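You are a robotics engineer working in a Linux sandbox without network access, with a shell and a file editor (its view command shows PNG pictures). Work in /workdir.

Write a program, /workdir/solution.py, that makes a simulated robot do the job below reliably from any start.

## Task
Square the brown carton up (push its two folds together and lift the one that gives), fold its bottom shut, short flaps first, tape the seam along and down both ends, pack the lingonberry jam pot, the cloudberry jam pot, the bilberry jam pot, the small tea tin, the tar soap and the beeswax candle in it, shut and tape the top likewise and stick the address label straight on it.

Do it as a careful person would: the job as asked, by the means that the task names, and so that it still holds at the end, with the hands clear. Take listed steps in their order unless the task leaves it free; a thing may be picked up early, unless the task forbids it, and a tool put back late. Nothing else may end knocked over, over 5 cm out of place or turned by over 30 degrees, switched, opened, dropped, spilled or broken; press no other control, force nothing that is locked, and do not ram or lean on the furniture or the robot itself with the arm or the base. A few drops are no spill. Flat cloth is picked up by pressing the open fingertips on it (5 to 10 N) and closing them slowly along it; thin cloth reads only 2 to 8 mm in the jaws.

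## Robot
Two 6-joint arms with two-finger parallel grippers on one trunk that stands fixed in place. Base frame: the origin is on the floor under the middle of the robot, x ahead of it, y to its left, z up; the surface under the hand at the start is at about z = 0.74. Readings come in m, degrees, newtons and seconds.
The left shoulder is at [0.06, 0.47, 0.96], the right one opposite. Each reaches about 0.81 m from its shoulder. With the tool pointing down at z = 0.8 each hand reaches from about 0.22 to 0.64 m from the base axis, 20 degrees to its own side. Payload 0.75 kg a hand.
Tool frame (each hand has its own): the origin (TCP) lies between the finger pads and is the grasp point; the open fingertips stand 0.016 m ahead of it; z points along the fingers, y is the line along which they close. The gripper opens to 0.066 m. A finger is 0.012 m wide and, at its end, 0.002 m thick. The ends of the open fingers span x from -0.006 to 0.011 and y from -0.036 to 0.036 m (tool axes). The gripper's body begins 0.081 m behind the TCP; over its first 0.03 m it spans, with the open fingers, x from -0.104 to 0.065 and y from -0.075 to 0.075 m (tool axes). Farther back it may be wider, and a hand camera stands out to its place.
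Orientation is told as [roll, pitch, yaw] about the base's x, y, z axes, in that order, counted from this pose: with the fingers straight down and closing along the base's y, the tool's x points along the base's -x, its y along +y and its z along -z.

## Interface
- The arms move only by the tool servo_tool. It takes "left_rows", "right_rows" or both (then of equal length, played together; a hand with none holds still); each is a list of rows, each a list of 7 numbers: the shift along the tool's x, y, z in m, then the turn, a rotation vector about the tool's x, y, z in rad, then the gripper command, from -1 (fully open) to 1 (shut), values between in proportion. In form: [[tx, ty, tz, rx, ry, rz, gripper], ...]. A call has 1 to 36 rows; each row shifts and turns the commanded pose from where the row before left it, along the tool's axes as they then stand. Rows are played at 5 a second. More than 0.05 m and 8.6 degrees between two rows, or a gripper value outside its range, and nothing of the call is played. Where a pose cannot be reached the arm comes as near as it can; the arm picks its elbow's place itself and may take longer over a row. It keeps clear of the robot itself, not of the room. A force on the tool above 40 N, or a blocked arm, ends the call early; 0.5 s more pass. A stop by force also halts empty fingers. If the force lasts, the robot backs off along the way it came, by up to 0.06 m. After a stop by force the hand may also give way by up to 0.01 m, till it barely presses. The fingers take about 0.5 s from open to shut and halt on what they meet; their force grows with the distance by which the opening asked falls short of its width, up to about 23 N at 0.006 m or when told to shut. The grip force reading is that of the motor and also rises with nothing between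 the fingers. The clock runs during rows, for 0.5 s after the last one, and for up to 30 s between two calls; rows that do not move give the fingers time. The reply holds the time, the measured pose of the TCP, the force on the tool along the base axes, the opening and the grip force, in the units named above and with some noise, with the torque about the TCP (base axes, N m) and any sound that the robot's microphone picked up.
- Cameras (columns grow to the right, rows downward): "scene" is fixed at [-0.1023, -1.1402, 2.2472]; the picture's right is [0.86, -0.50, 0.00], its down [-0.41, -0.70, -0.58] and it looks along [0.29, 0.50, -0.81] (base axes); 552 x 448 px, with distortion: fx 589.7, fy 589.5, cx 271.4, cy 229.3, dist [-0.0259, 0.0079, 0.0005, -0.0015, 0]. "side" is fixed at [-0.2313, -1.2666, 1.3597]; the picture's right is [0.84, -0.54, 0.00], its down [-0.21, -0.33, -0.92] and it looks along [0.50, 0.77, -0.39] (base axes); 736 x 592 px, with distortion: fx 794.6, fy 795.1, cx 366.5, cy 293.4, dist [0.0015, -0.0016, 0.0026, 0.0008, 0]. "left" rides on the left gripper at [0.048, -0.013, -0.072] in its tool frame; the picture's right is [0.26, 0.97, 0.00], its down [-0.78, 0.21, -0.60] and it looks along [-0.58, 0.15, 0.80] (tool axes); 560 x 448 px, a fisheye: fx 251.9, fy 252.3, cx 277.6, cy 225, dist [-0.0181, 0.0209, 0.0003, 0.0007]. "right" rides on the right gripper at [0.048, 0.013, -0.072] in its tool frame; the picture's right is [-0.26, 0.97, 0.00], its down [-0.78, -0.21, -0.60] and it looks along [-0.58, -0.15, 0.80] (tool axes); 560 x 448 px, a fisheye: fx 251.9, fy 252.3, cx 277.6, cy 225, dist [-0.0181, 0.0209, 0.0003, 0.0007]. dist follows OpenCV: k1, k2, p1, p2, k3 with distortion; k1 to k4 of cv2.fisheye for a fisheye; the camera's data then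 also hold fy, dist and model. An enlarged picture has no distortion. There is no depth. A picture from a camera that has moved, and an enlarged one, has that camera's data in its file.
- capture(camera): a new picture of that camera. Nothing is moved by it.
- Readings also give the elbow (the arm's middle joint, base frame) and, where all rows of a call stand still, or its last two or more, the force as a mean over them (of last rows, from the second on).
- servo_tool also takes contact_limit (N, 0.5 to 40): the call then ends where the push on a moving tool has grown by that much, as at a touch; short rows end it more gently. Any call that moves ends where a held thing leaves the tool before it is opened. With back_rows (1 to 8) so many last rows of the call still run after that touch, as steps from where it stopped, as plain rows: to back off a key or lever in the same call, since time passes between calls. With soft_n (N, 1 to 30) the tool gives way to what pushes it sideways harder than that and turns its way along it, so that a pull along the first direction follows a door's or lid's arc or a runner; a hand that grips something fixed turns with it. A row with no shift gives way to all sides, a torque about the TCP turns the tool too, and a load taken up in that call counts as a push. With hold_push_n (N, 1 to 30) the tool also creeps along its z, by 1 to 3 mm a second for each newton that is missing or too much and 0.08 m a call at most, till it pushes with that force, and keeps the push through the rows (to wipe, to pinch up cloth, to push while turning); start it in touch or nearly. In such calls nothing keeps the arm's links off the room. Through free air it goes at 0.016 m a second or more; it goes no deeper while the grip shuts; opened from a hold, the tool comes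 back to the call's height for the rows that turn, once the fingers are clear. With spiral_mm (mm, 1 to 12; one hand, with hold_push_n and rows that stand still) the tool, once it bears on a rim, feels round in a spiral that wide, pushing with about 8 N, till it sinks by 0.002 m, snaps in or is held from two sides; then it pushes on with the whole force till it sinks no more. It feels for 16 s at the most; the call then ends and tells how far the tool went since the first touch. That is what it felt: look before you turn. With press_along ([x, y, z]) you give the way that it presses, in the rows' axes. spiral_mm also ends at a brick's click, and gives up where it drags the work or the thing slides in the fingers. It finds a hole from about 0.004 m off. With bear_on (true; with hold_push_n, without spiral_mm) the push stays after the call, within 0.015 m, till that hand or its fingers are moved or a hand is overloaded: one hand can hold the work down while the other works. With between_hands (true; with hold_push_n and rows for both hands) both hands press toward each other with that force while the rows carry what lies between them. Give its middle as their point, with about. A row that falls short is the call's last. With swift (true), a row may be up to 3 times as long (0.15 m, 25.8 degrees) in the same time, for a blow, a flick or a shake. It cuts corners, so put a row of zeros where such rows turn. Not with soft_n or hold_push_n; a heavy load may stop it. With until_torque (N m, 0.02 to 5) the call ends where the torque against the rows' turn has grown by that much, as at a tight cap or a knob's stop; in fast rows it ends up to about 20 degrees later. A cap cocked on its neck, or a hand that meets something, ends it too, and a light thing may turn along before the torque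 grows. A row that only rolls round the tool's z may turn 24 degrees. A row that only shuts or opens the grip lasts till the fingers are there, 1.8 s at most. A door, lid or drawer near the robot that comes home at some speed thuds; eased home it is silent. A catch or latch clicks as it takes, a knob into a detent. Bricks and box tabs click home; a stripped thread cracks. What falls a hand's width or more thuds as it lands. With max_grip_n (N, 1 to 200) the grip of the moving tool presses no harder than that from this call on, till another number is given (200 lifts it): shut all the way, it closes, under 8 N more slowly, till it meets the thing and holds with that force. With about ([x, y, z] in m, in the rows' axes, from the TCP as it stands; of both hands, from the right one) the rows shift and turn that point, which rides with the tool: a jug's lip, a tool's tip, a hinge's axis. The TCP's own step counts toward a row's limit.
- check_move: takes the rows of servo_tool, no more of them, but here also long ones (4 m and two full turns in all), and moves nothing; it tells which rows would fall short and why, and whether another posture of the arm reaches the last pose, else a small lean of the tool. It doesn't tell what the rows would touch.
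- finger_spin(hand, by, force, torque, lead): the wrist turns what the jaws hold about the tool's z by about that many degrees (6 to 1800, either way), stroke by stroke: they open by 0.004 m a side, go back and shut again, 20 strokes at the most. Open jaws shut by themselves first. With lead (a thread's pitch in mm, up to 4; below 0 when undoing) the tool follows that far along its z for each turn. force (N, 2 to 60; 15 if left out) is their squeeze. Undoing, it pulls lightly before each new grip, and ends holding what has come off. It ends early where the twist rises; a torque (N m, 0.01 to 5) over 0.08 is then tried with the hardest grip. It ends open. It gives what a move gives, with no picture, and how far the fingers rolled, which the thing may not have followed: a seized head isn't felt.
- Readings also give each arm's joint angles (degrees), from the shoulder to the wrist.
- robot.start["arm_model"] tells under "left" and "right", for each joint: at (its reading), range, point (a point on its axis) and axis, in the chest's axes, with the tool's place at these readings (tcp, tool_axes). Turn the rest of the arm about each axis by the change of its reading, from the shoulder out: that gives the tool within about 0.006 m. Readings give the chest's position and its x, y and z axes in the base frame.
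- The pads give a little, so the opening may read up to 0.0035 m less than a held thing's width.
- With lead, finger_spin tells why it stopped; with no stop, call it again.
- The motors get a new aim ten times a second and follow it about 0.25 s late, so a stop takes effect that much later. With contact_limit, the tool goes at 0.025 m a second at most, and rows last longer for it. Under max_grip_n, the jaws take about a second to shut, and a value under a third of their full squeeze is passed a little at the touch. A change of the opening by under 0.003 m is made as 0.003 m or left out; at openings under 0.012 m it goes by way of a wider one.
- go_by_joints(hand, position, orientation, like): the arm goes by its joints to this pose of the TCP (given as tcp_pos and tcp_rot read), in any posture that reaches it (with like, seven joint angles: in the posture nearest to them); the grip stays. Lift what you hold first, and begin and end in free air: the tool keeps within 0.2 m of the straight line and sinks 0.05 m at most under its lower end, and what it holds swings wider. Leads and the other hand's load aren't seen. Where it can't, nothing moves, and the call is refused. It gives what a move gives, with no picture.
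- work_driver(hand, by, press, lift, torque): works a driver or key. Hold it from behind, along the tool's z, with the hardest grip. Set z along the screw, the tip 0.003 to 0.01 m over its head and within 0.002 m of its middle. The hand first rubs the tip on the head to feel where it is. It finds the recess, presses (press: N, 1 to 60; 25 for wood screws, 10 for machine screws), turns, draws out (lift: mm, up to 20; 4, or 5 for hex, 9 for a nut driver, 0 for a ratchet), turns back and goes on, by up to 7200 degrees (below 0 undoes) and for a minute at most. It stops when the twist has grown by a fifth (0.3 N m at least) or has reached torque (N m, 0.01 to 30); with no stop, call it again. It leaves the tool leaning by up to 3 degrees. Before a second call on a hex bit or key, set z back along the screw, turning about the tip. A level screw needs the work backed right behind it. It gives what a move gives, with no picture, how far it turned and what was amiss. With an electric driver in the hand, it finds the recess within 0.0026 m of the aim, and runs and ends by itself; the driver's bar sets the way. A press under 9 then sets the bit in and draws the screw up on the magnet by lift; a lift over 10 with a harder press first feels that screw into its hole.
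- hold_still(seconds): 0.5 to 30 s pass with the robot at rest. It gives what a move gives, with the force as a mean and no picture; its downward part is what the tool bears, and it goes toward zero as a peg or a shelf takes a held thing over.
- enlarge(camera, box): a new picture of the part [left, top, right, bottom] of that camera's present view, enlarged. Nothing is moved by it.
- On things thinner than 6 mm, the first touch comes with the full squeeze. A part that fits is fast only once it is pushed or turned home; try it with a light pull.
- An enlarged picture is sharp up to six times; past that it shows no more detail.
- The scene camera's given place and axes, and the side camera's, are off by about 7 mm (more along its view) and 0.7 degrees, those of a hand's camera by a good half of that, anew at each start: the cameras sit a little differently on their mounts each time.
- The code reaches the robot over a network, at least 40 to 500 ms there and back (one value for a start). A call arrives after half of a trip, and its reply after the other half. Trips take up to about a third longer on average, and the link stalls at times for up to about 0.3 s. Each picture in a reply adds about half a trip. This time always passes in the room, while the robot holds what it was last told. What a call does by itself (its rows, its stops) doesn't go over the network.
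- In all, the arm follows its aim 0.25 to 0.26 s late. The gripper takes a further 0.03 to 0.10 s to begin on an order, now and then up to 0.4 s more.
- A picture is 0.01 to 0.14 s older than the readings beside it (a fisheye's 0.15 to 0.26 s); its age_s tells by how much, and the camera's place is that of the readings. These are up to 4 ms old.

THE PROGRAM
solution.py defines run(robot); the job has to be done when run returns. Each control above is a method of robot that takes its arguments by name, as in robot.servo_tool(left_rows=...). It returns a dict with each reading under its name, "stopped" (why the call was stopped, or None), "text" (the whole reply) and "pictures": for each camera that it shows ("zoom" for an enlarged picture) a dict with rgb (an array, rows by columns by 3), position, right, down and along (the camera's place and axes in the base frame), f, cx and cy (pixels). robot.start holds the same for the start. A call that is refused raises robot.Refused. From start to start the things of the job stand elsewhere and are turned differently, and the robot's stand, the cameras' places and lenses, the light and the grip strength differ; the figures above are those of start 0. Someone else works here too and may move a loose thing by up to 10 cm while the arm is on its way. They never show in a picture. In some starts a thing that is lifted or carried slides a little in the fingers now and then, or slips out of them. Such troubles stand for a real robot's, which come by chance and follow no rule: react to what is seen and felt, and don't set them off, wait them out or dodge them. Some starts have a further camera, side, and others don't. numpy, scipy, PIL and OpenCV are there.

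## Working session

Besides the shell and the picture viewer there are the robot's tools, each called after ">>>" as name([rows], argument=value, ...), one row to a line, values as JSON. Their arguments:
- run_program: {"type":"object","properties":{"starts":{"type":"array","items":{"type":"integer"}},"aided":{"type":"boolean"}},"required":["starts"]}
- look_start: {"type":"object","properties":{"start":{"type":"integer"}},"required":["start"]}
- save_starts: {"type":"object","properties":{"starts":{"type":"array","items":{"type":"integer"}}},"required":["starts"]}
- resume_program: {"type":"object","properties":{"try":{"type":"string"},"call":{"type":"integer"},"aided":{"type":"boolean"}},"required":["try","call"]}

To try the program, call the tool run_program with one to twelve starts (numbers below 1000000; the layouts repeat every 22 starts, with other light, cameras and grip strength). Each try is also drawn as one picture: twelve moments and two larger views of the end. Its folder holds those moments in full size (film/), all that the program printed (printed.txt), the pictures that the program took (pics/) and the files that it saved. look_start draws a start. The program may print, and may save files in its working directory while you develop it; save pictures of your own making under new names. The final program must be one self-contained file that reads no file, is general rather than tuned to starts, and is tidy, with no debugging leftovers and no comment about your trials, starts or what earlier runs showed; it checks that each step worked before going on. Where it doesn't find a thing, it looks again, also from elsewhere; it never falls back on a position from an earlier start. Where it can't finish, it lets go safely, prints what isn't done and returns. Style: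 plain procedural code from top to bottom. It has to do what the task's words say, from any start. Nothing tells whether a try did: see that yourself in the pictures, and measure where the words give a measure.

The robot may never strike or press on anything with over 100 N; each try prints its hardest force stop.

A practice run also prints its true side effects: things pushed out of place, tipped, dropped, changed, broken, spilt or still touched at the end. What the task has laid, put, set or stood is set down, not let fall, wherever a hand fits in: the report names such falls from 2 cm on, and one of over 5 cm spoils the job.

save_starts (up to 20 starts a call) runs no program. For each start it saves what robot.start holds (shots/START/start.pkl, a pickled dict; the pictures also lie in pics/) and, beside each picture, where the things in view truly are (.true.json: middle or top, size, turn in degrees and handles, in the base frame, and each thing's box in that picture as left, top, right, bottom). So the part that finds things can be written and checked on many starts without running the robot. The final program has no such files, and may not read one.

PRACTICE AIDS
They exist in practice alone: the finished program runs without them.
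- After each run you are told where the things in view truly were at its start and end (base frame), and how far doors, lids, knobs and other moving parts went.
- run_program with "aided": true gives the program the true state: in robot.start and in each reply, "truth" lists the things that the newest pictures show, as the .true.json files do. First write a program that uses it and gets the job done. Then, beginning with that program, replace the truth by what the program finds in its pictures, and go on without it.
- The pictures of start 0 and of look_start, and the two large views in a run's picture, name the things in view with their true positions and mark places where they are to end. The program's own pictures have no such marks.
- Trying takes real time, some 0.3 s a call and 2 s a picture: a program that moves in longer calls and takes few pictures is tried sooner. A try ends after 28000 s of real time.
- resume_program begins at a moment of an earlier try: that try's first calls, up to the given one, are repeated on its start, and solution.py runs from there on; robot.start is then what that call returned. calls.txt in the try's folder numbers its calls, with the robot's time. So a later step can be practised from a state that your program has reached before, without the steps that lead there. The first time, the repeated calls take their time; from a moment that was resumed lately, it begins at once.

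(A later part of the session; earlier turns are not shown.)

```bash
cd /workdir && for f in dev/x.py dev/x_truth.py dev/mk.py dev/aid.py dev/dry.py dev/exp.py dev/off.py dev/sum.sh dev/tp.sh dev/lg.sh dev/mont.py; do echo "#### $f"; cat $f; done
```

```text
#### dev/x.py
OFFS={0:(0,-.035),1:(0,0),2:(-.05,.03),3:(0,0),4:(-.02,.08),5:(-.045,-.04),6:(.0,.13),7:(-.045,-.09),8:(0,0),9:(.03,.1),10:(.03,-.07),11:(0,.15),12:(.05,.15),13:(0,-.1),14:(.01,.1),15:(.02,-.1),16:(.04,.04),17:(-.02,.07),18:(.05,.15),19:(-.01,.02),20:(-.02,.02),21:(-.01,-.03)}
def flat(t): return vec(*t['centre'][:2],TABLE)
def peek(height): snap(S['box'][0]+height*Z,0.4)
SURVEY_NEW=SURVEY
SURVEY=(('left',0.34,0.28,90),('left',0.42,0.18,72),('left',0.33,0.04,90),('right',0.34,-0.8,90),('right',0.42,-0.62,72),('right',0.34,-0.5,90),('right',0.42,-0.27,72),('right',0.34,-0.17,90))
def survey():
    S.update({'goods':{},'gun':(vec(5,5,0),0),'label':(vec(5,5,0),0),'sheet':(vec(5,5,0),0),'carton':(vec(5,5,0),0),'wall angle':2})
    for h,x,y,pitch in SURVEY:
        travel(h,(vec(x,y,1.05),pointing(0,pitch))); call('capture',camera=h)
    park('left'); park('right'); call('capture',camera='scene')
    T=DEV['T']
    if 'red tape gun' not in T or 'brown carton' not in T:
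        for y in (-0.7,-0.55,-0.3,-0.15): snap(vec(0.48,y,0.77),0.25)
    S['goods']={n:(flat(T[n]),T[n]['yaw']) for n in GOODS}
    S['gun']=(flat(T['red tape gun']),T['red tape gun']['yaw']); S['label']=(flat(T['address label']),T['address label']['yaw']+90)
    S['carton']=(flat(T['brown carton']),T['brown carton']['yaw'])
    dx=np.clip(S['label'][0][0]-0.605,-.05,.05); dy=np.clip((S['label'][0][1]+0.02+S['gun'][0][1]+0.66)/2,-.1,.15)
    S['sheet']=(vec(0.7+dx,-0.36+dy,TABLE),0.)
    S['table']=np.array([(x,y,TABLE) for x in np.arange(0.25+dx+0.035,0.72,0.015) for y in np.arange(-0.9+dy,0.29+dy-0.035,0.015)])
    choose_places(); log('places',S['pop place'],S['box place'],'gun',S['gun'],'carton',S['carton'])
def find_good(hand,name):
    call('capture',camera=hand)
    if name not in DEV['last']: snap(S['goods'][name][0]+0.03*Z,0.15)
    t=DEV['T'][name]; log('  ',name,t['centre'],t['yaw'],'tilt',t.get('tilt'),name in DEV['last']); S['goods'][name]=(flat(t),t['yaw'])
def find_gun():
    call('capture',camera='right')
    if 'red tape gun' not in DEV['last']: snap(S['gun'][0],0.2)
    t=DEV['T']['red tape gun']; S['gun']=(flat(t),t['yaw']); log('   gun',t['centre'],t['yaw'],t['tilt'])
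def look_at(hand,target,az,pitch,distance):
    R=pointing(az,pitch); travel(hand,(target-distance*R[:,2],R,OPEN)); return call('capture',camera=hand)
def root():
    L=DEV['last']
    if 'brown carton' in L: return L['brown carton']
    t=L['inside']; return dict(yaw=t['yaw'],centre=np.array(t['top'])+0.042*heading(t['yaw']+90))
def find_carton():
    O,az=S['carton']; m=O+0.075*heading(az)
    travel('right',(vec(m[0]-0.02,m[1],1.03),pointing(0),OPEN)); call('capture',camera='right'); snap(m,0.45,('scene','side'))
    t=root(); S['carton']=(flat(t),t['yaw']); log('   carton',S['carton'][0].round(3),S['carton'][1])
def find_tube():
    O,az=S['carton']; look_at('right',O+0.08*Z,az+140,45,0.28); snap(O+0.07*Z,0.4,('scene','side'))
    t=DEV['T']['brown carton']; S['carton']=(flat(t),t['yaw']); S['wall angle']=DEV['T']['right wall']['now']
def find_box(height,state):
    c,az=S['box']; P=c+(height-0.01)*Z
    if state in('open','taped'): look_at('left',P,az-90,52,0.26)
    if state!='packing': look_at('right',P,az+90,52,0.26)
    else: call('capture',camera='right')
    if state in('left','held'): call('capture',camera='left')
    if state!='packing': snap(P,0.42,('scene',))
    snap(P,0.4); T=DEV['T']; t=T['brown carton']; k=T['back wall']
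    c=(flat(t)+flat(k))/2; az=wrap(t['yaw'],180); S['box']=(c,az); log('   box',state,c.round(3),az)
    side='bottom' if height==HIGH else 'top'; names=dict(zip(('far','near','left','right'),('left','right','front','back') if height==HIGH else ('right','left','front','back')))
    S['flaps']={k:T.get(f'{n} {side} flap',{'now':0})['now'] for k,n in names.items()}; log('   flaps',S['flaps'])
    if abs(t['tilt']-90)>6: raise GiveUp('box tipped')
def true_gun(t):
    from scipy.optimize import least_squares
    c=vec(*t['centre']); h=vec(*t['handles'][0]); R0=tool('right')[1]@GUN_IN_HAND.T
    def res(v):
        R=spin(v)@R0
        return np.r_[(c+R@vec(-0.094,-0.0175,0)-h)/0.0007,(np.degrees(np.arccos(R[2,2]))-t['tilt'])/0.4,wrap(azimuth(R[:,0])-t['yaw'])/1.0,v/0.3]
    return c,spin(least_squares(res,np.zeros(3)).x)@R0
def true_roller():
    t=DEV['last'].get('red tape gun'); T=DEV['T']
    if not t: return None
    g,R=true_gun(t); b=T['brown carton']; az=wrap(b['yaw'],180); c=(flat(b)+flat(T['back wall']))/2; e,f=axes_of(az); d=g+R@vec(0.1415,-0.0505,0)-c
    return vec(d@e,d@f,d[2]-S['crease']-0.014),np.degrees(np.arctan2(R[:,0]@e,-R[2,0])),t['tilt'],wrap(azimuth(R[:,2])+90-az),c,az
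def peek_roller():
    c,az=S['box']; a=roller_place(); snap(c+a[0]*heading(az)+(S['crease']+0.05)*Z,0.36)
    if 'red tape gun' not in DEV['last']: snap(c+a[0]*heading(az)+(S['crease']+0.05)*Z,0.36,('scene',))
    r=true_roller()
    if r: log('   ROLLER true',(r[0]*1000+vec(0,0,12)).round(),'lean %.0f tilt %d yaw %.0f'%r[1:4],'read',(a*1000).round(),'box',r[4].round(3),r[5])
def peek_carton(): snap(S['carton'][0]+0.07*Z,0.4)
def sq():
    for h in (0.007,0.004,0.009):
        ok=pop_open(h); log('GAVE WAY',ok,h); peek_carton()
        if ok: break
        lift_off('right'); lift_off('left'); find_carton()
    fold_over(); find_tube()
def st(): stand_up(*S['box place']); find_box(HIGH,'open'); S['hand yaw']=0.8*(S['box'][1]-S['box place'][1]); rebox()
def flip():
    find_box(HIGH,'taped'); c,az=S['box']; turn_over(float(np.clip(c[1]-S['gun'][0][1]-0.42,-0.03,0.08))); find_box(LOW,'open')
def rebox(place='box place'): bring_box(*S[place])
def find_label(hand):
    call('capture',camera=hand)
    if 'address label' not in DEV['last']: snap(S['label'][0]+0.07*Z,0.2)
    t=DEV['T']['address label']; S['label']=(flat(t),t['yaw']+90)
def peek_label():
    snap(S['box'][0]+0.13*Z,0.25,('scene','side')); t=DEV['T']['address label']; log('   LABEL',t['centre'],t['yaw'],t['tilt'],t['foot_top_z'],'address label' in DEV['last'])
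def splay(): park('left'); splay_long_flaps(LOW); find_box(LOW,'open')
def label_askew(hand):
    call('capture',camera=hand); peek_label(); return wrap(DEV['T']['address label']['yaw']+90-DEV['T']['brown carton']['yaw'],180)
def lab(): find_box(LOW,'taped'); stick_label(); park('left'); park('right'); find_box(LOW,'taped'); peek_label()
#### dev/x_truth.py
OFFS={0:(0,-.035),1:(0,0),2:(-.05,.03),3:(0,0),4:(-.02,.08),5:(-.045,-.04),6:(.0,.13),7:(-.045,-.09),8:(0,0),9:(.03,.1),10:(.03,-.07),11:(0,.15),12:(.05,.15),13:(0,-.1),14:(.01,.1),15:(.02,-.1),16:(.04,.04),17:(-.02,.07),18:(.05,.15),19:(-.01,.02),20:(-.02,.02),21:(-.01,-.03)}
def flat(t): return vec(*t['centre'][:2],TABLE)
def peek(height): snap(S['box'][0]+height*Z,0.4)
SURVEY=(('left',0.34,0.28,90),('left',0.42,0.18,72),('left',0.33,0.04,90),('right',0.34,-0.8,90),('right',0.42,-0.62,72),('right',0.34,-0.5,90),('right',0.42,-0.27,72),('right',0.34,-0.17,90))
def survey():
    S.update({'goods':{},'gun':(vec(5,5,0),0),'label':(vec(5,5,0),0),'sheet':(vec(5,5,0),0),'carton':(vec(5,5,0),0),'wall angle':2})
    for h,x,y,pitch in SURVEY:
        travel(h,(vec(x,y,1.05),pointing(0,pitch))); call('capture',camera=h)
    park('left'); park('right'); call('capture',camera='scene')
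    T=DEV['T']
    if 'red tape gun' not in T or 'brown carton' not in T:
        for y in (-0.7,-0.55,-0.3,-0.15): snap(vec(0.48,y,0.77),0.25)
    S['goods']={n:(flat(T[n]),T[n]['yaw']) for n in GOODS}
    S['gun']=(flat(T['red tape gun']),T['red tape gun']['yaw']); S['label']=(flat(T['address label']),T['address label']['yaw']+90)
    S['carton']=(flat(T['brown carton']),T['brown carton']['yaw'])
    dx=np.clip(S['label'][0][0]-0.605,-.05,.05); dy=np.clip((S['label'][0][1]+0.02+S['gun'][0][1]+0.66)/2,-.1,.15)
    S['sheet']=(vec(0.7+dx,-0.36+dy,TABLE),0.)
    S['table']=np.array([(x,y,TABLE) for x in np.arange(0.25+dx+0.035,0.72,0.015) for y in np.arange(-0.9+dy,0.29+dy-0.035,0.015)])
    choose_places(); log('places',S['pop place'],S['box place'],'gun',S['gun'],'carton',S['carton'])
def find_good(hand,name):
    call('capture',camera=hand)
    if name not in DEV['last']: snap(S['goods'][name][0]+0.03*Z,0.15)
    t=DEV['T'][name]; log('  ',name,t['centre'],t['yaw'],'tilt',t.get('tilt'),name in DEV['last']); S['goods'][name]=(flat(t),t['yaw'])
def find_gun():
    call('capture',camera='right')
    if 'red tape gun' not in DEV['last']: snap(S['gun'][0],0.2)
    t=DEV['T']['red tape gun']; S['gun']=(flat(t),t['yaw']); log('   gun',t['centre'],t['yaw'],t['tilt'])
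def look_at(hand,target,az,pitch,distance):
    R=pointing(az,pitch); travel(hand,(target-distance*R[:,2],R,OPEN)); return call('capture',camera=hand)
def root():
    L=DEV['last']
    if 'brown carton' in L: return L['brown carton']
    t=L['inside']; return dict(yaw=t['yaw'],centre=np.array(t['top'])+0.042*heading(t['yaw']+90))
def find_carton():
    O,az=S['carton']; m=O+0.075*heading(az)
    travel('right',(vec(m[0]-0.02,m[1],1.03),pointing(0),OPEN)); call('capture',camera='right'); snap(m,0.45,('scene','side'))
    t=root(); S['carton']=(flat(t),t['yaw']); log('   carton',S['carton'][0].round(3),S['carton'][1])
def find_tube():
    O,az=S['carton']; look_at('right',O+0.08*Z,az+140,45,0.28); snap(O+0.07*Z,0.4,('scene','side'))
    t=DEV['T']['brown carton']; S['carton']=(flat(t),t['yaw']); S['wall angle']=DEV['T']['right wall']['now']
def find_box(height,state):
    c,az=S['box']; P=c+(height-0.01)*Z
    if state in('open','taped'): look_at('left',P,az-90,52,0.26)
    if state!='packing': look_at('right',P,az+90,52,0.26)
    else: call('capture',camera='right')
    if state in('left','held'): call('capture',camera='left')
    if state!='packing': snap(P,0.42,('scene',))
    snap(P,0.4); T=DEV['T']; t=T['brown carton']; k=T['back wall']
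    c=(flat(t)+flat(k))/2; az=wrap(t['yaw'],180); S['box']=(c,az); log('   box',state,c.round(3),az)
    side='bottom' if height==HIGH else 'top'; names=dict(zip(('far','near','left','right'),('left','right','front','back') if height==HIGH else ('right','left','front','back')))
    S['flaps']={k:T.get(f'{n} {side} flap',{'now':0})['now'] for k,n in names.items()}; log('   flaps',S['flaps'])
    if abs(t['tilt']-90)>6: raise GiveUp('box tipped')
def true_gun(t):
    from scipy.optimize import least_squares
    c=vec(*t['centre']); h=vec(*t['handles'][0]); R0=tool('right')[1]@GUN_IN_HAND.T
    def res(v):
        R=spin(v)@R0
        return np.r_[(c+R@vec(-0.094,-0.0175,0)-h)/0.0007,(np.degrees(np.arccos(R[2,2]))-t['tilt'])/0.4,wrap(azimuth(R[:,0])-t['yaw'])/1.0,v/0.3]
    return c,spin(least_squares(res,np.zeros(3)).x)@R0
def true_roller():
    t=DEV['last'].get('red tape gun'); T=DEV['T']
    if not t: return None
    g,R=true_gun(t); b=T['brown carton']; az=wrap(b['yaw'],180); c=(flat(b)+flat(T['back wall']))/2; e,f=axes_of(az); d=g+R@vec(0.1415,-0.0505,0)-c
    return vec(d@e,d@f,d[2]-S['crease']-0.014),np.degrees(np.arctan2(R[:,0]@e,-R[2,0])),t['tilt'],wrap(azimuth(R[:,2])+90-az),c,az
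def peek_roller():
    c,az=S['box']; a=roller_place(); snap(c+a[0]*heading(az)+(S['crease']+0.05)*Z,0.36)
    if 'red tape gun' not in DEV['last']: snap(c+a[0]*heading(az)+(S['crease']+0.05)*Z,0.36,('scene',))
    r=true_roller()
    if r: log('   ROLLER true',(r[0]*1000+vec(0,0,12)).round(),'lean %.0f tilt %d yaw %.0f'%r[1:4],'read',(a*1000).round(),'box',r[4].round(3),r[5])
def peek_carton(): snap(S['carton'][0]+0.07*Z,0.4)
def sq():
    for h in (0.007,0.004,0.009):
        ok=pop_open(h); log('GAVE WAY',ok,h); peek_carton()
        if ok: break
        lift_off('right'); lift_off('left'); find_carton()
    fold_over(); find_tube()
def st(): stand_up(*S['box place']); find_box(HIGH,'open'); S['hand yaw']=0.8*(S['box'][1]-S['box place'][1]); rebox()
def flip():
    find_box(HIGH,'taped'); c,az=S['box']; turn_over(float(np.clip(c[1]-S['gun'][0][1]-0.42,-0.03,0.08))); find_box(LOW,'open')
def rebox(place='box place'): bring_box(*S[place])
def find_label(hand):
    call('capture',camera=hand)
    if 'address label' not in DEV['last']: snap(S['label'][0]+0.07*Z,0.2)
    t=DEV['T']['address label']; S['label']=(flat(t),t['yaw']+90)
def peek_label():
    snap(S['box'][0]+0.13*Z,0.25,('scene','side')); t=DEV['T']['address label']; log('   LABEL',t['centre'],t['yaw'],t['tilt'],t['foot_top_z'],'address label' in DEV['last'])
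def splay(): park('left'); splay_long_flaps(LOW); find_box(LOW,'open')
def label_askew(hand):
    call('capture',camera=hand); peek_label(); return wrap(DEV['T']['address label']['yaw']+90-DEV['T']['brown carton']['yaw'],180)
def lab(): find_box(LOW,'taped'); stick_label(); park('left'); park('right'); find_box(LOW,'taped'); peek_label()
#### dev/mk.py
# mk.py 'stage;stage' [run call] : builds solution.py = src/*.py + dev/aid.py + dev/x.py ; mk.py final : src only
import sys,glob
src='\n\n'.join(open(f).read() for f in sorted(glob.glob('/workdir/src/*.py')))
if sys.argv[1]!='final':
    res=None
    if len(sys.argv)>2:
        f,=glob.glob(f'/workdir/runs/{sys.argv[2] if chr(95) in sys.argv[2] else sys.argv[2]+chr(42)}/state_{sys.argv[3]}.pk'); res=open(f,'rb').read(); print(f)
    src+=open('/workdir/dev/aid.py').read()+'\n'+open('/workdir/dev/x.py').read()+open('/workdir/dev/exp.py').read()+f"\nSTAGES={sys.argv[1].split(';')!r}\nRESUME={res!r}\n"
open('/workdir/solution.py','w').write(src)
#### dev/aid.py

# ================= development wrapper (not part of the final program)
import pickle, json, time, sys, traceback
DEV = {'n': 0, 'T': {}}
def log(*a):
    with open('log.txt', 'a') as f: print(*a, file=f)
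_call = call
def call(name, **args):
    DEV['n'] += 1
    try: r = _call(name, **args)
    except Exception as e:
        log(f"[{DEV['n']}] {name} REFUSED", e); raise
    if r.get('truth'):
        DEV['last'] = {t['name'].replace('brown carton ', ''): t for t in r['truth']}; DEV['T'].update(DEV['last'])
    for c, p in r.get('pictures', {}).items():
        f = f"p{DEV['n']:03d}_{DEV.get('stage')}_{args.get('camera')}"
        cv2.imwrite(f + '.png', p['rgb'][..., ::-1])
        d = {k: (v.tolist() if hasattr(v, 'tolist') else v) for k, v in p.items() if k != 'rgb'}
        d['truth'] = r.get('truth'); d['now'] = {k: np.asarray(v).tolist() for k, v in S['now'].items() if k.startswith(HANDS)}
        json.dump(d, open(f + '.json', 'w'))
    extra = [l[:150] for l in r['text'].split('\n') if not l.startswith(('t:', 'left_', 'right_', 'chest', 'left joints allow', 'right joints allow', 'stops so far'))]
    if extra and name not in ('capture', 'enlarge'): log(f"[{DEV['n']}] !!", extra)
    return r
def show(h, tag=''):
    r = S['now']; p, R = tool(h); a = S['aim'][h]
    log(f"[{DEV['n']}] t{r['t']:.0f} {tag} {h[0]} p", p.round(3), 'e', ((p - a[0]) * 1000).round().astype(int), np.degrees(rotvec_of(R @ a[1].T)).round().astype(int), 'b', (S['bias'][h][:3] * 1000).round().astype(int),
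        'F', np.round(r[h + '_force']).astype(int), 'gap %.0f' % (gap(h) * 1000), 'j', joints(h).round().astype(int))
def where():
    return '/'.join(f'{f.name}:{f.lineno}' for f in traceback.extract_stack()[:-2] if f.name not in ('go', 'shift', 'set_grip', '<lambda>'))[-34:].split('/')[-1]
_move, _travel = move, travel
def move(left=None, right=None, **k):
    for h, w in zip(HANDS, (left, right)):
        if w:
            e = ease_along(h, joints(h), [S['aim'][h]] + list(w))
            if e < 0: log('   LOW EASE %.0f' % e, h, where())
    ok = _move(left, right, **k)
    for h, w in zip(HANDS, (left, right)):
        if w: show(h, where())
    return ok
def travel(h, *ways):
    e = best_posture(h, ways)[0]
    if e < 0: log('   LOW EASE (travel) %.0f' % e, h, where())
    _travel(h, *ways); show(h, 'T ' + where())
_detour = detour
def detour(*a):
    r = _detour(*a)
    if any(r): log('   detour', a[0], r)
    return r
def snap(P, size=0.4, cams=('side',)):
    for c in cams:
        if c not in DEV['cams']: c = 'scene'
        p = DEV['cams'][c]; d = np.asarray(P) - p['position']; z = d @ p['along']
        u = p['cx'] + p['f'] * (d @ p['right']) / z; v = p['cy'] + p['f'] * (d @ p['down']) / z; k = p['f'] * size / z / 2
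        W, H = (736, 592) if c == 'side' else (552, 448)
        u, v = np.clip(u, 20, W - 20), np.clip(v, 20, H - 20)
        call('enlarge', camera=c, box=[int(max(0, u - k * 1.2)), int(max(0, v - k)), int(min(W, u + k * 1.2)), int(min(H, v + k))])
    T = DEV.get('last', {}); b = T.get('brown carton', {})
    log('  @%d' % DEV['n'], ' '.join(''.join(w[0] for w in k.split()[:2]).replace('bw', 'K').replace('lw', 'L').replace('rw', 'R') + '=%.0f' % t['now'] for k, t in sorted(T.items()) if 'now' in t), b.get('centre'), b.get('yaw'), b.get('tilt'))
def run(robot):
    begin(robot)
    if RESUME:
        s, d = pickle.loads(RESUME); S.update(s); DEV.update(d)
    else:
        DEV['cams'] = {k: {a: b for a, b in v.items() if a != 'rgb'} for k, v in robot.start['pictures'].items()}
        DEV['T'] = {t['name'].replace('brown carton ', ''): t for t in robot.start.get('truth') or []}
    for name in STAGES:
        DEV['stage'] = name.split('(')[0]; log('==== ', name, DEV['n'], 't%.0f' % S['now']['t'], time.strftime('%H:%M:%S'))
        try: eval(name if '(' in name else name + '()')
        except GiveUp as e:
            log('GAVE UP', e); print('GAVE UP', name, e); break
        except Exception:
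            log(traceback.format_exc()); print(traceback.format_exc()[-600:]); break
        s = {k: v for k, v in S.items() if k != 'robot'}; s['now'] = {k: v for k, v in s['now'].items() if k != 'pictures'}
        pickle.dump((s, DEV), open(f"state_{DEV['n']}.pk", 'wb'))
    log('==== end', DEV['n'], 't%.0f' % S['now']['t'], time.strftime('%H:%M:%S'))
#### dev/dry.py
# dry run of solution.py with an ideal robot (no physics): catches code errors and joint limits
import sys,os,numpy as np,tempfile,pickle,time
sys.path.insert(0,'/workdir/dev'); import geo
src=open('/workdir/solution.py').read(); os.chdir(tempfile.mkdtemp())
for start in sys.argv[1:] or ['11']:
    G={}; exec(src,G); S=G['S']; out=[]; near={}
    class Robot:
        class Refused(Exception): pass
        def __init__(s):
            s.start=pickle.load(open(f'/workdir/shots/{start}/start.pkl','rb')); T=geo.truth(start)
            if 'brown carton' not in T:
                t=T['brown carton inside']; T['brown carton']=dict(name='brown carton',yaw=t['yaw'],centre=np.array(t['top'])+0.042*G['heading'](t['yaw']+90))
            g=__import__('json').load(open('/workdir/dev/guns.json'))[str(int(start)%22)]; T['red tape gun']=dict(name='red tape gun',centre=[*g[:2],0.77],yaw=g[2])
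            s.start['truth']=list(T.values()); s.poses=[]
        def reply(s): return dict(S['now'],text='t:',stopped=None,pictures={},truth=None)
        def put(s,r,h,p,R,q):
            r[h+'_tcp_pos']=p; r[h+'_tcp_rot']=G['Rotation'].from_matrix(R@G['STRAIGHT_DOWN']).as_euler('xyz',degrees=True); r[h+'_joint angles']=np.insert(q*G['JOINT_SIGN'][h],2,0)
        def servo_tool(s,left_rows=None,right_rows=None,**k):
            r=s.reply()
            for h,rows in (('left',left_rows),('right',right_rows)):
                if rows:
                    p,R=G['tool'](h); q=G['joints'](h)
                    for w in rows:
                        assert np.linalg.norm(w[:3])<=0.0501 and np.degrees(np.linalg.norm(w[3:6]))<=8.61 and abs(w[6])<=1
                        p=p+R@w[:3]; R=R@G['spin'](w[3:6]); q=min((q+G['wrap'](o-q) for o in G['postures'](h,p,R)[1]),key=lambda o:np.abs(o-q).sum())
                        if 'goods' in S and S['goods']:
                            names=[n for n in S['goods'] if n!=G['DEV'].get('good')]
                            for n,b in [(n,[G['good_block'](n)]) for n in names]+[('fix',G['fixtures']()[2:])]+([] if G['DEV']['stage']=='tape_seam' else [('gun',G['fixtures']()[:2])]):
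                                d=G['room_for']((p,R,1.0 if w[6]>0 else -1.0),b)
                                if d<(0.008 if G['DEV'].get('good') else 0.02 if n in('fix','gun') else 0.03):
                                    key=(n[:5],h[0],[f.name for f in __import__('traceback').extract_stack() if f.name not in('go','shift','set_grip','move','call','servo_tool','feel','touch_down','lift_off')][-1]); near[key]=min(near.get(key,1),d)
                    s.put(r,h,p,R,q); r['t']=r['t']+0.2*len(rows)/(2 if left_rows and right_rows else 1); r[h+'_finger_gap']=0.047 if w[6]>0 else 0.066
            r['t']+=0.8
            return r
        def go_by_joints(s,hand,position,orientation,like):
            r=s.reply(); r[hand+'_tcp_pos']=position; r[hand+'_tcp_rot']=orientation; r[hand+'_joint angles']=like; r['t']+=2.5; return r
        def __getattr__(s,n): return lambda **k: s.reply()
    exec('''
def snap(*a,**k): pass
def find_good(h,n): pass
def find_gun(): pass
def find_carton(): pass
def find_tube():
    O,az=S['carton']; look_at('right',O+0.08*Z,az+140,45,0.28); S['wall angle']=87
def find_box(height,state):
    c,az=S['box']; P=c+(height-0.01)*Z
    if state in('open','taped'): look_at('left',P,az-90,52,0.26)
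    if state!='packing': look_at('right',P,az+90,52,0.26)
    if state in('open','taped'): S['flaps']=dict(far=0,near=0,left=0,right=0)
    if state=='far': S['flaps']['far' if S['flaps']['far']==0 else 'near']=55
    if state=='left': S['flaps']['left']=35
    if state=='held': S['flaps']=dict(far=90,near=90,left=90,right=90)
_pu=pick_up
def pick_up(h,n,p): DEV['good']=n; return _pu(h,n,p)
_pc=place_carton
def place_carton(): DEV['good']=None; _pc()
_sf=shut_flaps
def shut_flaps(h): DEV['good']=None; _sf(h)
_bp=best_push
def best_push():
    r=_bp(); log('PUSH',r and (r[1][0][:2].round(2),round(r[1][1]))); return r
def centre_roller(h,a): pass
def peek_roller(): pass
def label_askew(h): return 0
def peek_label(): pass
def find_label(h): pass
_po=pop_open
def pop_open(h): _po(h); return True
_tw=tape_wall
def tape_wall(*a): press_on_wall(*a,3)
_rp=ripped
def ripped(): return 1 if 'roll_along' in [f.name for f in traceback.extract_stack()] else 0
_sg=shift_good
def shift_good(n,*a):
    b=S['goods'][n][0]; _sg(n,*a); log('MOVE',n[:5],b[:2].round(2),S['goods'][n][0][:2].round(2))
''',G)
    if os.path.exists('/workdir/dev/dryx.py'): exec(open('/workdir/dev/dryx.py').read(),G)
    G['log']=lambda *a: out.append(' '.join(map(str,a)))
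    t0=time.time(); G['run'](Robot())
    keep=[l.strip() for l in out if os.environ.get('V') or any(w in l for w in('LOW EASE','GAVE','Trace','MOVE','PUSH','==== end','label plan'))]
    keep+=['NEAR %s %s %s %.0f'%(*k,1000*d) for k,d in near.items() if os.environ.get('V') or d<(-0.008 if k[0]=='gun' else 0.003 if k[2] in('pick_up','shift_good','back_off','pack_good','lift_good') else 0.012)]
    if not os.environ.get('V'):
        low={}
        for l in keep:
            if 'LOW' in l: w=l.replace('(travel)','').split(); k=w[3][0]+' '+w[4].split(':')[0]; low[k]=min(low.get(k,0),int(w[2]))
        keep=['M%d P%d'%(sum('MOVE' in l for l in keep),sum('PUSH' in l for l in keep))]+[l for l in keep if not any(w in l for w in('LOW','MOVE','PUSH'))]+['E %s %d'%kv for kv in low.items() if kv[1]<-1]
    print(start,'cpu %.0f'%(time.time()-t0),('\n' if os.environ.get('V') else ' | ').join(keep))
    if os.environ.get('P'):
        import cv2
        im=np.full((330,640,3),255,np.uint8); px=lambda p:(int(230-p[1]*400),int(330-(p[0]-0.1)*400))
        g=np.array([(x,y,0.75) for x in np.arange(0.1,0.9,0.0025) for y in np.arange(-1.0,0.55,0.0025)])
        for p in S['table']: cv2.circle(im,px(p),1,(200,200,200),-1)
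        for blocks,col in ((G['work_area']() if 'box' not in S else [],(220,255,220)),(G['fixtures'](),(120,120,120)),(G['obstacles']()[-1:],(60,140,200))):
            if len(blocks):
                for p in g[G['clearance'](g,blocks)<0]: im[px(p)[::-1][0]%330,px(p)[0]%640]=col
        for n,(c,a) in S['goods'].items(): cv2.circle(im,px(c),10,(0,0,255),1); cv2.putText(im,n[:2],(px(c)[0]-8,px(c)[1]+4),0,0.4,(0,0,0))
        cv2.putText(im,start,(5,15),0,0.5,(0,0,0)); cv2.imwrite(f'/workdir/v/d{start}.png',im)
#### dev/exp.py

def calib():
    S.update({'goods':{},'gun':(vec(5,5,0),0),'label':(vec(5,5,0),0),'sheet':(vec(5,5,0),0),'carton':(vec(5,5,0),0),'wall angle':2})
    DEV['stage']='survey'
    for h in HANDS:
        for x,y,az,pitch in SURVEY_NEW[h]: travel(h,(vec(x,y,1.05),pointing(az,pitch))); call('capture',camera=h)
        park(h)
    DEV['stage']='calib'; T=DEV['T']; rng=np.random.default_rng(1)
    S['goods']={n:(flat(T[n]),T[n]['yaw']) for n in GOODS}; S['gun']=(flat(T['red tape gun']),T['red tape gun']['yaw']); S['label']=(flat(T['address label']),T['address label']['yaw']+90)
    S['carton']=(flat(T['brown carton']),T['brown carton']['yaw']); S['sheet']=(vec(0.63,S['label'][0][1]-.32,TABLE),0.)
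    m=S['carton'][0]+0.075*heading(S['carton'][1])
    for h in HANDS:
        n=0
        while n<32:
            target=m+rng.normal(0,.04,3)*(1,1,0)+(rng.uniform(0,.3) if h=='left' else rng.uniform(-.1,.2))*Y
            R=pointing(rng.uniform(-180,180),rng.uniform(20,90),rng.choice([0,0,90,-90,180])); pose=(target-rng.uniform(.2,.36)*R[:,2],R)
            reach,qs=postures(h,*pose); q=qs[rng.integers(2)]
            if ease(reach,q)<8 or pose[0][2]<.88 or room_for(pose,obstacles())<.05 or abs(q[0])>80 or (h=='right' and pose[0][1]>0.05) or pose[0][0]<.25: continue
            if min(room_for(pose_of(h,joints(h)+s*(q-joints(h))),obstacles()) for s in np.linspace(.1,.9,9))<.04: continue
            if swing_to(h,pose,q): go(h,pose,rest=2); call('capture',camera=h); n+=1
        park(h)
#### dev/off.py
# offline harness: real perception code on saved pictures
exec(open('/workdir/dev/src.py').read()); sys.path.insert(0,'/workdir/dev'); from mont import mont
import json,pickle,os,time
def fresh(): S.clear(); S.update(offsets={h:np.zeros(15) for h in HANDS},doubt=first_doubt(),heard='')
def vload(f):
    global call
    p=json.load(open(f[:-4]+'.json')); p['rgb']=cv2.imread(f)[...,::-1].copy(); h='left' if f.endswith('left.png') else 'right'; S['now']=p['now']
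    call=lambda *a,**k:{'pictures':{h:p}}
    v=look(h); v['file']=f; return v
def num(f): return int(os.path.basename(f).split('_')[0][1:])
def truth_near(f,span=6):
    T={}
    for g in sorted(glob.glob(os.path.dirname(f)+'/p[0-9]*.json'),key=num):
        if ('survey' in f and 'survey' in g) or ('survey' not in f and num(f)<=num(g)<=num(f)+span):
            for t in json.load(open(g))['truth'] or []: T.setdefault(t['name'].replace('brown carton ',''),t)
    return T
def draw(v,states,k=2):
    im=cv2.resize(v['rgb'][...,::-1],None,fx=k,fy=k,interpolation=cv2.INTER_CUBIC); fr=cv2.resize(v['free'],None,fx=k,fy=k); im[fr<.5]=im[fr<.5]*0.6
    for n,s in states.items():
        m=match(v,n,s,1.5)
        for (u,w),g,r in zip(m['uv'],m['weight'],m['rim']): cv2.circle(im,(int((u+.5)*k),int((w+.5)*k)),2 if r else 1,(255,255,0) if g>.4 else (255,0,255),-1)
    return im
def pics(run,stage,h='[lr]*t'): return sorted(glob.glob(f'/workdir/runs/{run}/p*_{stage}_{h}.png'),key=num)
def log(*a): print(*a)
def true_states(T):
    o={}
    for n,t in T.items():
        k={'red tape gun':'gun','address label':'label','brown carton':'carton'}.get(n,n)
        if k in GOODS or k in('gun','label','carton'): o[k]=vec(*t['centre'][:2],t['yaw']+90*(k=='label'))
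    return o
def report(T):
    out=[]
    for k,s in true_states(T).items():
        p=S['goods'].get(k) if k in GOODS else S.get(k)
        out.append(k[:4]+(' MISSING' if p is None else ' %+.0f,%+.0f'%tuple((p[0][:2]-s[:2])*1000)+('' if k in GOODS and k!=SOAP else ',%+.1f'%wrap(p[1]-s[2],180 if k==SOAP else 360))))
    return ' | '.join(out)
#### dev/sum.sh
#!/bin/bash
# sum.sh rundir [from] : key lines of a log
sed -n "/${2:-====}/,\$p" /workdir/runs/$1/log.txt | grep -v -E '^\[[0-9]+\] t' | grep -E '====|ROLLER|flaps |wall|top |cut|touch|box |!!|LOW E|GAVE|LABEL|label plan|tilt [1-9]|Error' | grep -v -E 'packing|heard' | sed -E "s/ +/ /g; s/\[ /[/g; s/ \]/]/g; s/([ [-])0\./\1./g; s/np.float64//g; s/(\.[0-9]{3})[0-9]+/\1/g; s/ \.74\]/]/; s/'(far|near|left|right)': //g; s/([0-9])\.[0-9]([,}])/\1\2/g; s/ [0-9:]{8}$//; s/ box \[.*\] [-0-9.]+$//; s/; the commanded.*//" | cut -c1-130 | tr '\n' '|' | sed 's/|====/\n==/g; s/| flaps//g'; echo
#### dev/tp.sh
#!/bin/bash
# tp.sh run : taping digest
/workdir/dev/sum.sh $1 'tape_seam' | grep -E '^==+ (tape|lab)' | sed -E 's/ROLLER true //g; s/\.([] ,])/\1/g; s/ top at \[([-0-9]+) [^]]*\] ([0-9])\|/\1:\2 /g; s/lean /L/g; s/tilt /T/g; s/yaw /Y/g; s/LABEL //g; s/ True//g; s/ read / r/g' | cut -c1-1100
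#### dev/lg.sh
#!/bin/bash
# compact log of a run dir (default newest): lg.sh [dir] [from-pattern]
d=${1:-$(ls -d /workdir/runs/* | tail -1)}; [ -d "$d" ] || d=/workdir/runs/$1
sed -n "/${2:-====}/,\$p" $d/log.txt | sed -E 's/ +/ /g; s/\[ /[/g; s/ \]/]/g; s/([ [-])0\./\1./g; s/ j \[.*//; s/ b \[[^]]*\]//; s/; the commanded pose is now the measured one//' | cut -c1-220
#### dev/mont.py
import sys, cv2, numpy as np
def mont(files, out, cols=3, scale=1.0, labels=None):
    ims=[]
    for i,f in enumerate(files):
        im=cv2.imread(f) if isinstance(f,str) else f
        if im is None: im=np.zeros((448,560,3),np.uint8)
        if scale!=1: im=cv2.resize(im,None,fx=scale,fy=scale,interpolation=cv2.INTER_AREA if scale<1 else cv2.INTER_CUBIC)
        im=im.copy()
        lab=labels[i] if labels else (f[-28:] if isinstance(f,str) else str(i))
        cv2.putText(im,lab,(4,14),0,0.45,(0,0,0),3); cv2.putText(im,lab,(4,14),0,0.45,(0,255,255),1)
        ims.append(im)
    h=max(i.shape[0] for i in ims); w=max(i.shape[1] for i in ims)
    rows=(len(ims)+cols-1)//cols
    M=np.zeros((rows*h,cols*w,3),np.uint8)
    for k,im in enumerate(ims):
        M[(k//cols)*h:(k//cols)*h+im.shape[0],(k%cols)*w:(k%cols)*w+im.shape[1]]=im
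    cv2.imwrite(out,M)
if __name__=='__main__':
    mont(sys.argv[4:],sys.argv[1],int(sys.argv[2]),float(sys.argv[3]))
```

```bash
cd /workdir && ls runs | tail -8; for r in $(ls runs | grep ^085); do echo "## $r"; dev/tp.sh $r; done
```

```text
084_start9
085_start1
085_start14
085_start20
085_start8
086_start1
086_start11
086_start20
## 085_start1
## 085_start14
==== tape_seam 250 t443| [152 26 -20] L11 T95 Y5 r[143 4 -19]| [124 20 -19] L14 T94 Y6 r[107  -19]| [121 -35 -16] L15 T95 Y4 r[100 -57 -15]| [149 -28 -10] L10 T96 Y4 r[139 -49 -8]|wall 1 False 8 0| [153 45 -22] L10 T95 Y3 r[143 23 -20]| [124 35 -14] L16 T93 Y6 r[98 18 -12]| [123 5 -11] L17 T95 Y4 r[92 -19 -9]|wall 1 8 .016|wall at -.015 -.018| [81 13 13] L13 T96 Y4 r[71 -9 17]| top found 0 [71 -9 17]| [80 11 13] L12 T96 Y3 r[70 -10 17]|65:0 53:1 40:1 28:1 13:0  [23 - 12] L13 T94 Y6 r[13 -19 17]|2:1 -11:1 -24:0 -36:1 -48:1 -59:0 -71:1 -80:1 -91:0 -102:1 -118:0 -140:0  [-127 -2 ] L11 T93 Y5 r[-140 -24 6]| [-135 25 -7] L64 T90 Y7 r[-144 -1 -16]| [-121 20 -25] L58 T94 Y2 r[-116 1 -15]| [-120 13 -27] L57 T95 Y1 r[-115 -5 -16]|wall -1 61 0|cut 16 False
== tape_seam 680 t1220| [149 19 -19] L10 T94 Y4 r[142 4 -20]| [120 15 -18] L15 T93 Y7 r[101 1 -18]| [122 -38 -14] L17 T94 Y6 r[96 -54 -15]| [148 -29 -9] L9 T95 Y5 r[138 -43 -9]|wall 1 False 8 0| [155 38 -19] L11 T94 Y2 r[143 22 -17]| [119 33 -13] L17 T93 Y5 r[89 18 -12]| [121 12 -10] L18 T94 Y5 r[90 -5 -9]|wall 1 8 .016|wall at -.016 -.005| [81 19 11] L13 T94 Y4 r[73 8 15]| top found 2 [74 2 15]| [83 10 12] L13 T96 Y4 r[74 -6 15]|69:0 57:1 42:0 29:1 15:1  [24 -4 11] L13 T94 Y4 r[15 -20 15]|2:1 -10:0 -21:1 -33:1 -46:0 -58:1 -71:1 -83:0 -93:1 -106:1 -125:0 -135:0  [-125 -10 -8] L11 T93 Y3 r[-135 -24 1]| [-131 20 -7] L64 T90 Y7 r[-143  -14]| [-122 14 -30] L57 T93 Y2 r[-120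 2 -18]|wall -1 61 0|cut 16 False
== lab 806 t1438| box taped [.384 -.123] -6.0 {90, 90, 90, 90}|label plan ('left', (30, 0, 90))| [.398, -.124, .891] -93.0 41 [.854, .928]| [.394, -.121, .875] -97.0 40 [.84, .911]| [.394, -.123, .888] -96.0 41 [.85, .925]| [.386, -.121, .853] -100.0 12 [.839, .866]| [.383, -.122, .84] -100.0 0 [.839, .84]| [.383, -.122, .84] -100.0 0 [.839, .84]| box taped [.384 -.123] -6.0 {90, 90, 90, 90}| [.383, -.122, .84] -100.0 0 [.839, .84]
## 085_start20
## 085_start8
==== tape_seam 316 t443| [133 24 -16] L5 T97 Y-0 r[144 4 -19]| [122 28 -16] L8 T98 Y-4 r[124 3 -18]| [120 -28 -13] L8 T99 Y-4 r[115 -55 -15]| [146 -21 -5] L8 T100 Y-3 r[141 -50 -8]|wall 1 False 8 0| [148 48 -6] L8 T99 Y-3 r[145 21 -8]| [122 42 -11] L13 T98 Y-2 r[104 18 -11]| [120 11 -8] L14 T98 Y-1 r[101 -14 -9]|wall 1 8 .016|wall at -.005 -.014| [94 17 14] L12 T98 Y-2 r[83 -5 13]| top found 3 [83 -15 13]| [94 8 14] L13 T101 Y-2 r[82 -22 13]|78:1 66:0 53:1 40:1 26:1 14:0  [22 -4 14] L12 T99 Y-1 r[14 -33 14]|2:1 -12:1 -25:1 -38:0 -48:1 -61:1 -73:1 -85:0 -96:1 -116:0 -126:0  [-126 -8 -7] L10 T96 Y-2 r[-126 -39 -2]| [-139 -10 -40] L59 T92 Y3 r[-144 -17 -16]| [-122 -16 -60] L51 T96 Y-4 r[-108 -14 -19]| [-125 -72 -57] L50 T96 Y-3 r[-104 -74 -15]| [-149 -80 -45] L55 T94 Y-4 r[-134 -79 -5]|wall -1 False 61 0| [-156 -1 -67] L53 T95 Y-4 r[-143 -2 -28]| [-121  -77] L49 T96 Y-5 r[-99 2 -33]| [-128 -74 -79] L47 T98 Y-16 r[-84 -66 -26]| [-157 -91 -47] L58 T94 Y-14 r[-133 -78 -11]|wall -1 False 61 .016| [-164 -11 -37] L55 T94 Y-12 r[-142 -2 -]| [-123 -9 -43] L52 T96 Y-12 r[-101 2 -7]|wall -1 61 .0
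== tape_seam 808 t1140| [146 37 -8] L7 T100 Y-1 r[144 4 -20]| [120 33 -7] L10 T100 Y-2 r[113  -18]| [121 10 -4] L11 T100 Y-1 r[112 -24 -15]|wall 1 8 0|wall at .004 -.024| [98 18 17] L10 T101 Y-3 r[94 -17 6]| top found 1 [93 -18 2]| [96 8 13] L10 T101 Y-1 r[94 -24 2]|89:0 76:1 65:0 52:1 39:1 25:1 13:1  [13 2 13] L9 T100 Y-4 r[13 -34 4]| top at [ -34 4] 0|-12:1 -24:1 -35:0 -48:1 -60:1 -72:1 -83:0 -103:1 -113:0 -123:0  [-127 -5 -5] L8 T98 Y-1 r[-123 -39 -11]| [-146 -11 -32] L58 T92 Y3 r[-143 -16 -15]| [-120 -7 -48] L54 T94 Y3 r[-115 -14 -20]|wall -1 61 0|cut 16 False
== lab 904 t1284| box taped [.382 -.121] -6.0 {90, 90, 90, 90}|label plan ('left', (30, 35, 90))| [.396, -.126, .89] -97.0 42 [.854, .926]| [.395, -.122, .885] -96.0 43 [.848, .922]| [.386, -.123, .849] -96.0 0 [.839, .859]| [.383, -.12, .84] -95.0 0 [.839, .84]| [.383, -.12, .84] -95.0 0 [.84, .84]| box taped [.382 -.12] -6.0 {90, 90, 90, 90}| [.383, -.12, .84] -95.0 0 [.84, .84]
```

```bash
cd /workdir && grep -n -B7 -A2 "snap" runs/085_start14/log.txt | sed -E 's/ +/ /g; s/ j \[.*//' | cut -c1-170 | head -24; grep -h -o "heard[^]]*" runs/08[3-5]_*/log.txt | sort | uniq -c | sort -rn | head -20
```

```text
412- ROLLER true [-120. 13. -27.] lean 57 tilt 95 yaw 1 read [-115. -5. -16.] box [ 0.38 -0.132 0.74 ] -6.0
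413-wall -1 True 61 0
414-[361] t623 cut_tape:1149 r p [ 0.141 -0.098 1.046] e [ 0 -4 -6] [-2 -1 -1] b [ 0 -3 24] F [ -2 1 -10] gap 23
415-[362] t625 cut_tape:1149 r p [ 0.18 -0.101 1.066] e [ 0 -2 -9] [-2 -1 0] b [ 0 -3 24] F [-1 2 -9] gap 23
416-[363] t627 cut_tape:1149 r p [ 0.205 -0.104 1.079] e [-1 -3 -5] [-2 -1 -1] b [ 0 -3 24] F [ -2 -1 -10] gap 23
417-[364] t629 cut_tape:1149 r p [ 0.232 -0.108 1.088] e [-3 -4 -1] [-1 -1 0] b [ 0 -3 24] F [ -5 -6 -10] gap 23
418-cut 16 False
419:[365] !! ['heard: snap']
420-[365] t633 cut_tape:1153 r p [ 0.206 -0.103 1.187] e [ 0 -2 -1] [-1 -1 0] b [ 0 -3 24] F [ -3 -7 -12] gap 23
421-[366] t635 let_up:225 l p [ 0.367 -0.12 0.951] e [ 3 -1 -56] [0 0 0] b [ 1 -3 114] F [ 1 -1 -6] gap 0
--
934- ROLLER true [-122. 14. -30.] lean 57 tilt 93 yaw 2 read [-120. 2. -18.] box [ 0.384 -0.123 0.74 ] -6.0
935-wall -1 True 61 0
936-[792] t1401 cut_tape:1149 r p [ 0.141 -0.085 0.971] e [ 0 -5 -6] [-2 -1 -1] b [-1 -3 24] F [ -1 0 -11] gap 23
937-[793] t1403 cut_tape:1149 r p [ 0.18 -0.089 0.991] e [-1 -4 -9] [-2 -1 -1] b [-1 -3 24] F [ -2 1 -10] gap 23
938-[794] t1405 cut_tape:1149 r p [ 0.205 -0.091 0.999] e [ -2 -4 -10] [-3 -1 -1] b [-1 -3 24] F [ 0 1 -8] gap 23
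939-[795] t1407 cut_tape:1149 r p [ 0.232 -0.094 1.012] e [-3 -4 -2] [-2 -1 0] b [-1 -3 24] F [-6 -6 -6] gap 23
940-cut 16 False
941:[796] !! ['heard: snap']
942-[796] t1411 cut_tape:1153 r p [ 0.206 -0.087 1.105] e [ -1 0 -10] [-3 -1 0] b [-1 -3 24] F [ -1 0 -11] gap 22
943-[797] t1413 let_up:225 l p [ 0.37 -0.114 0.882] e [ 1 -1 -48] [0 0 0] b [ 1 -2 89] F [ 7 -9 -8] gap 0
    145 heard: rip'
     22 heard: snap'
      4 heard: snap
      4 heard: rip
      2 heard: rip, snap'
      2 heard: rip, rip'
      1 heard: ripheard: rip
```

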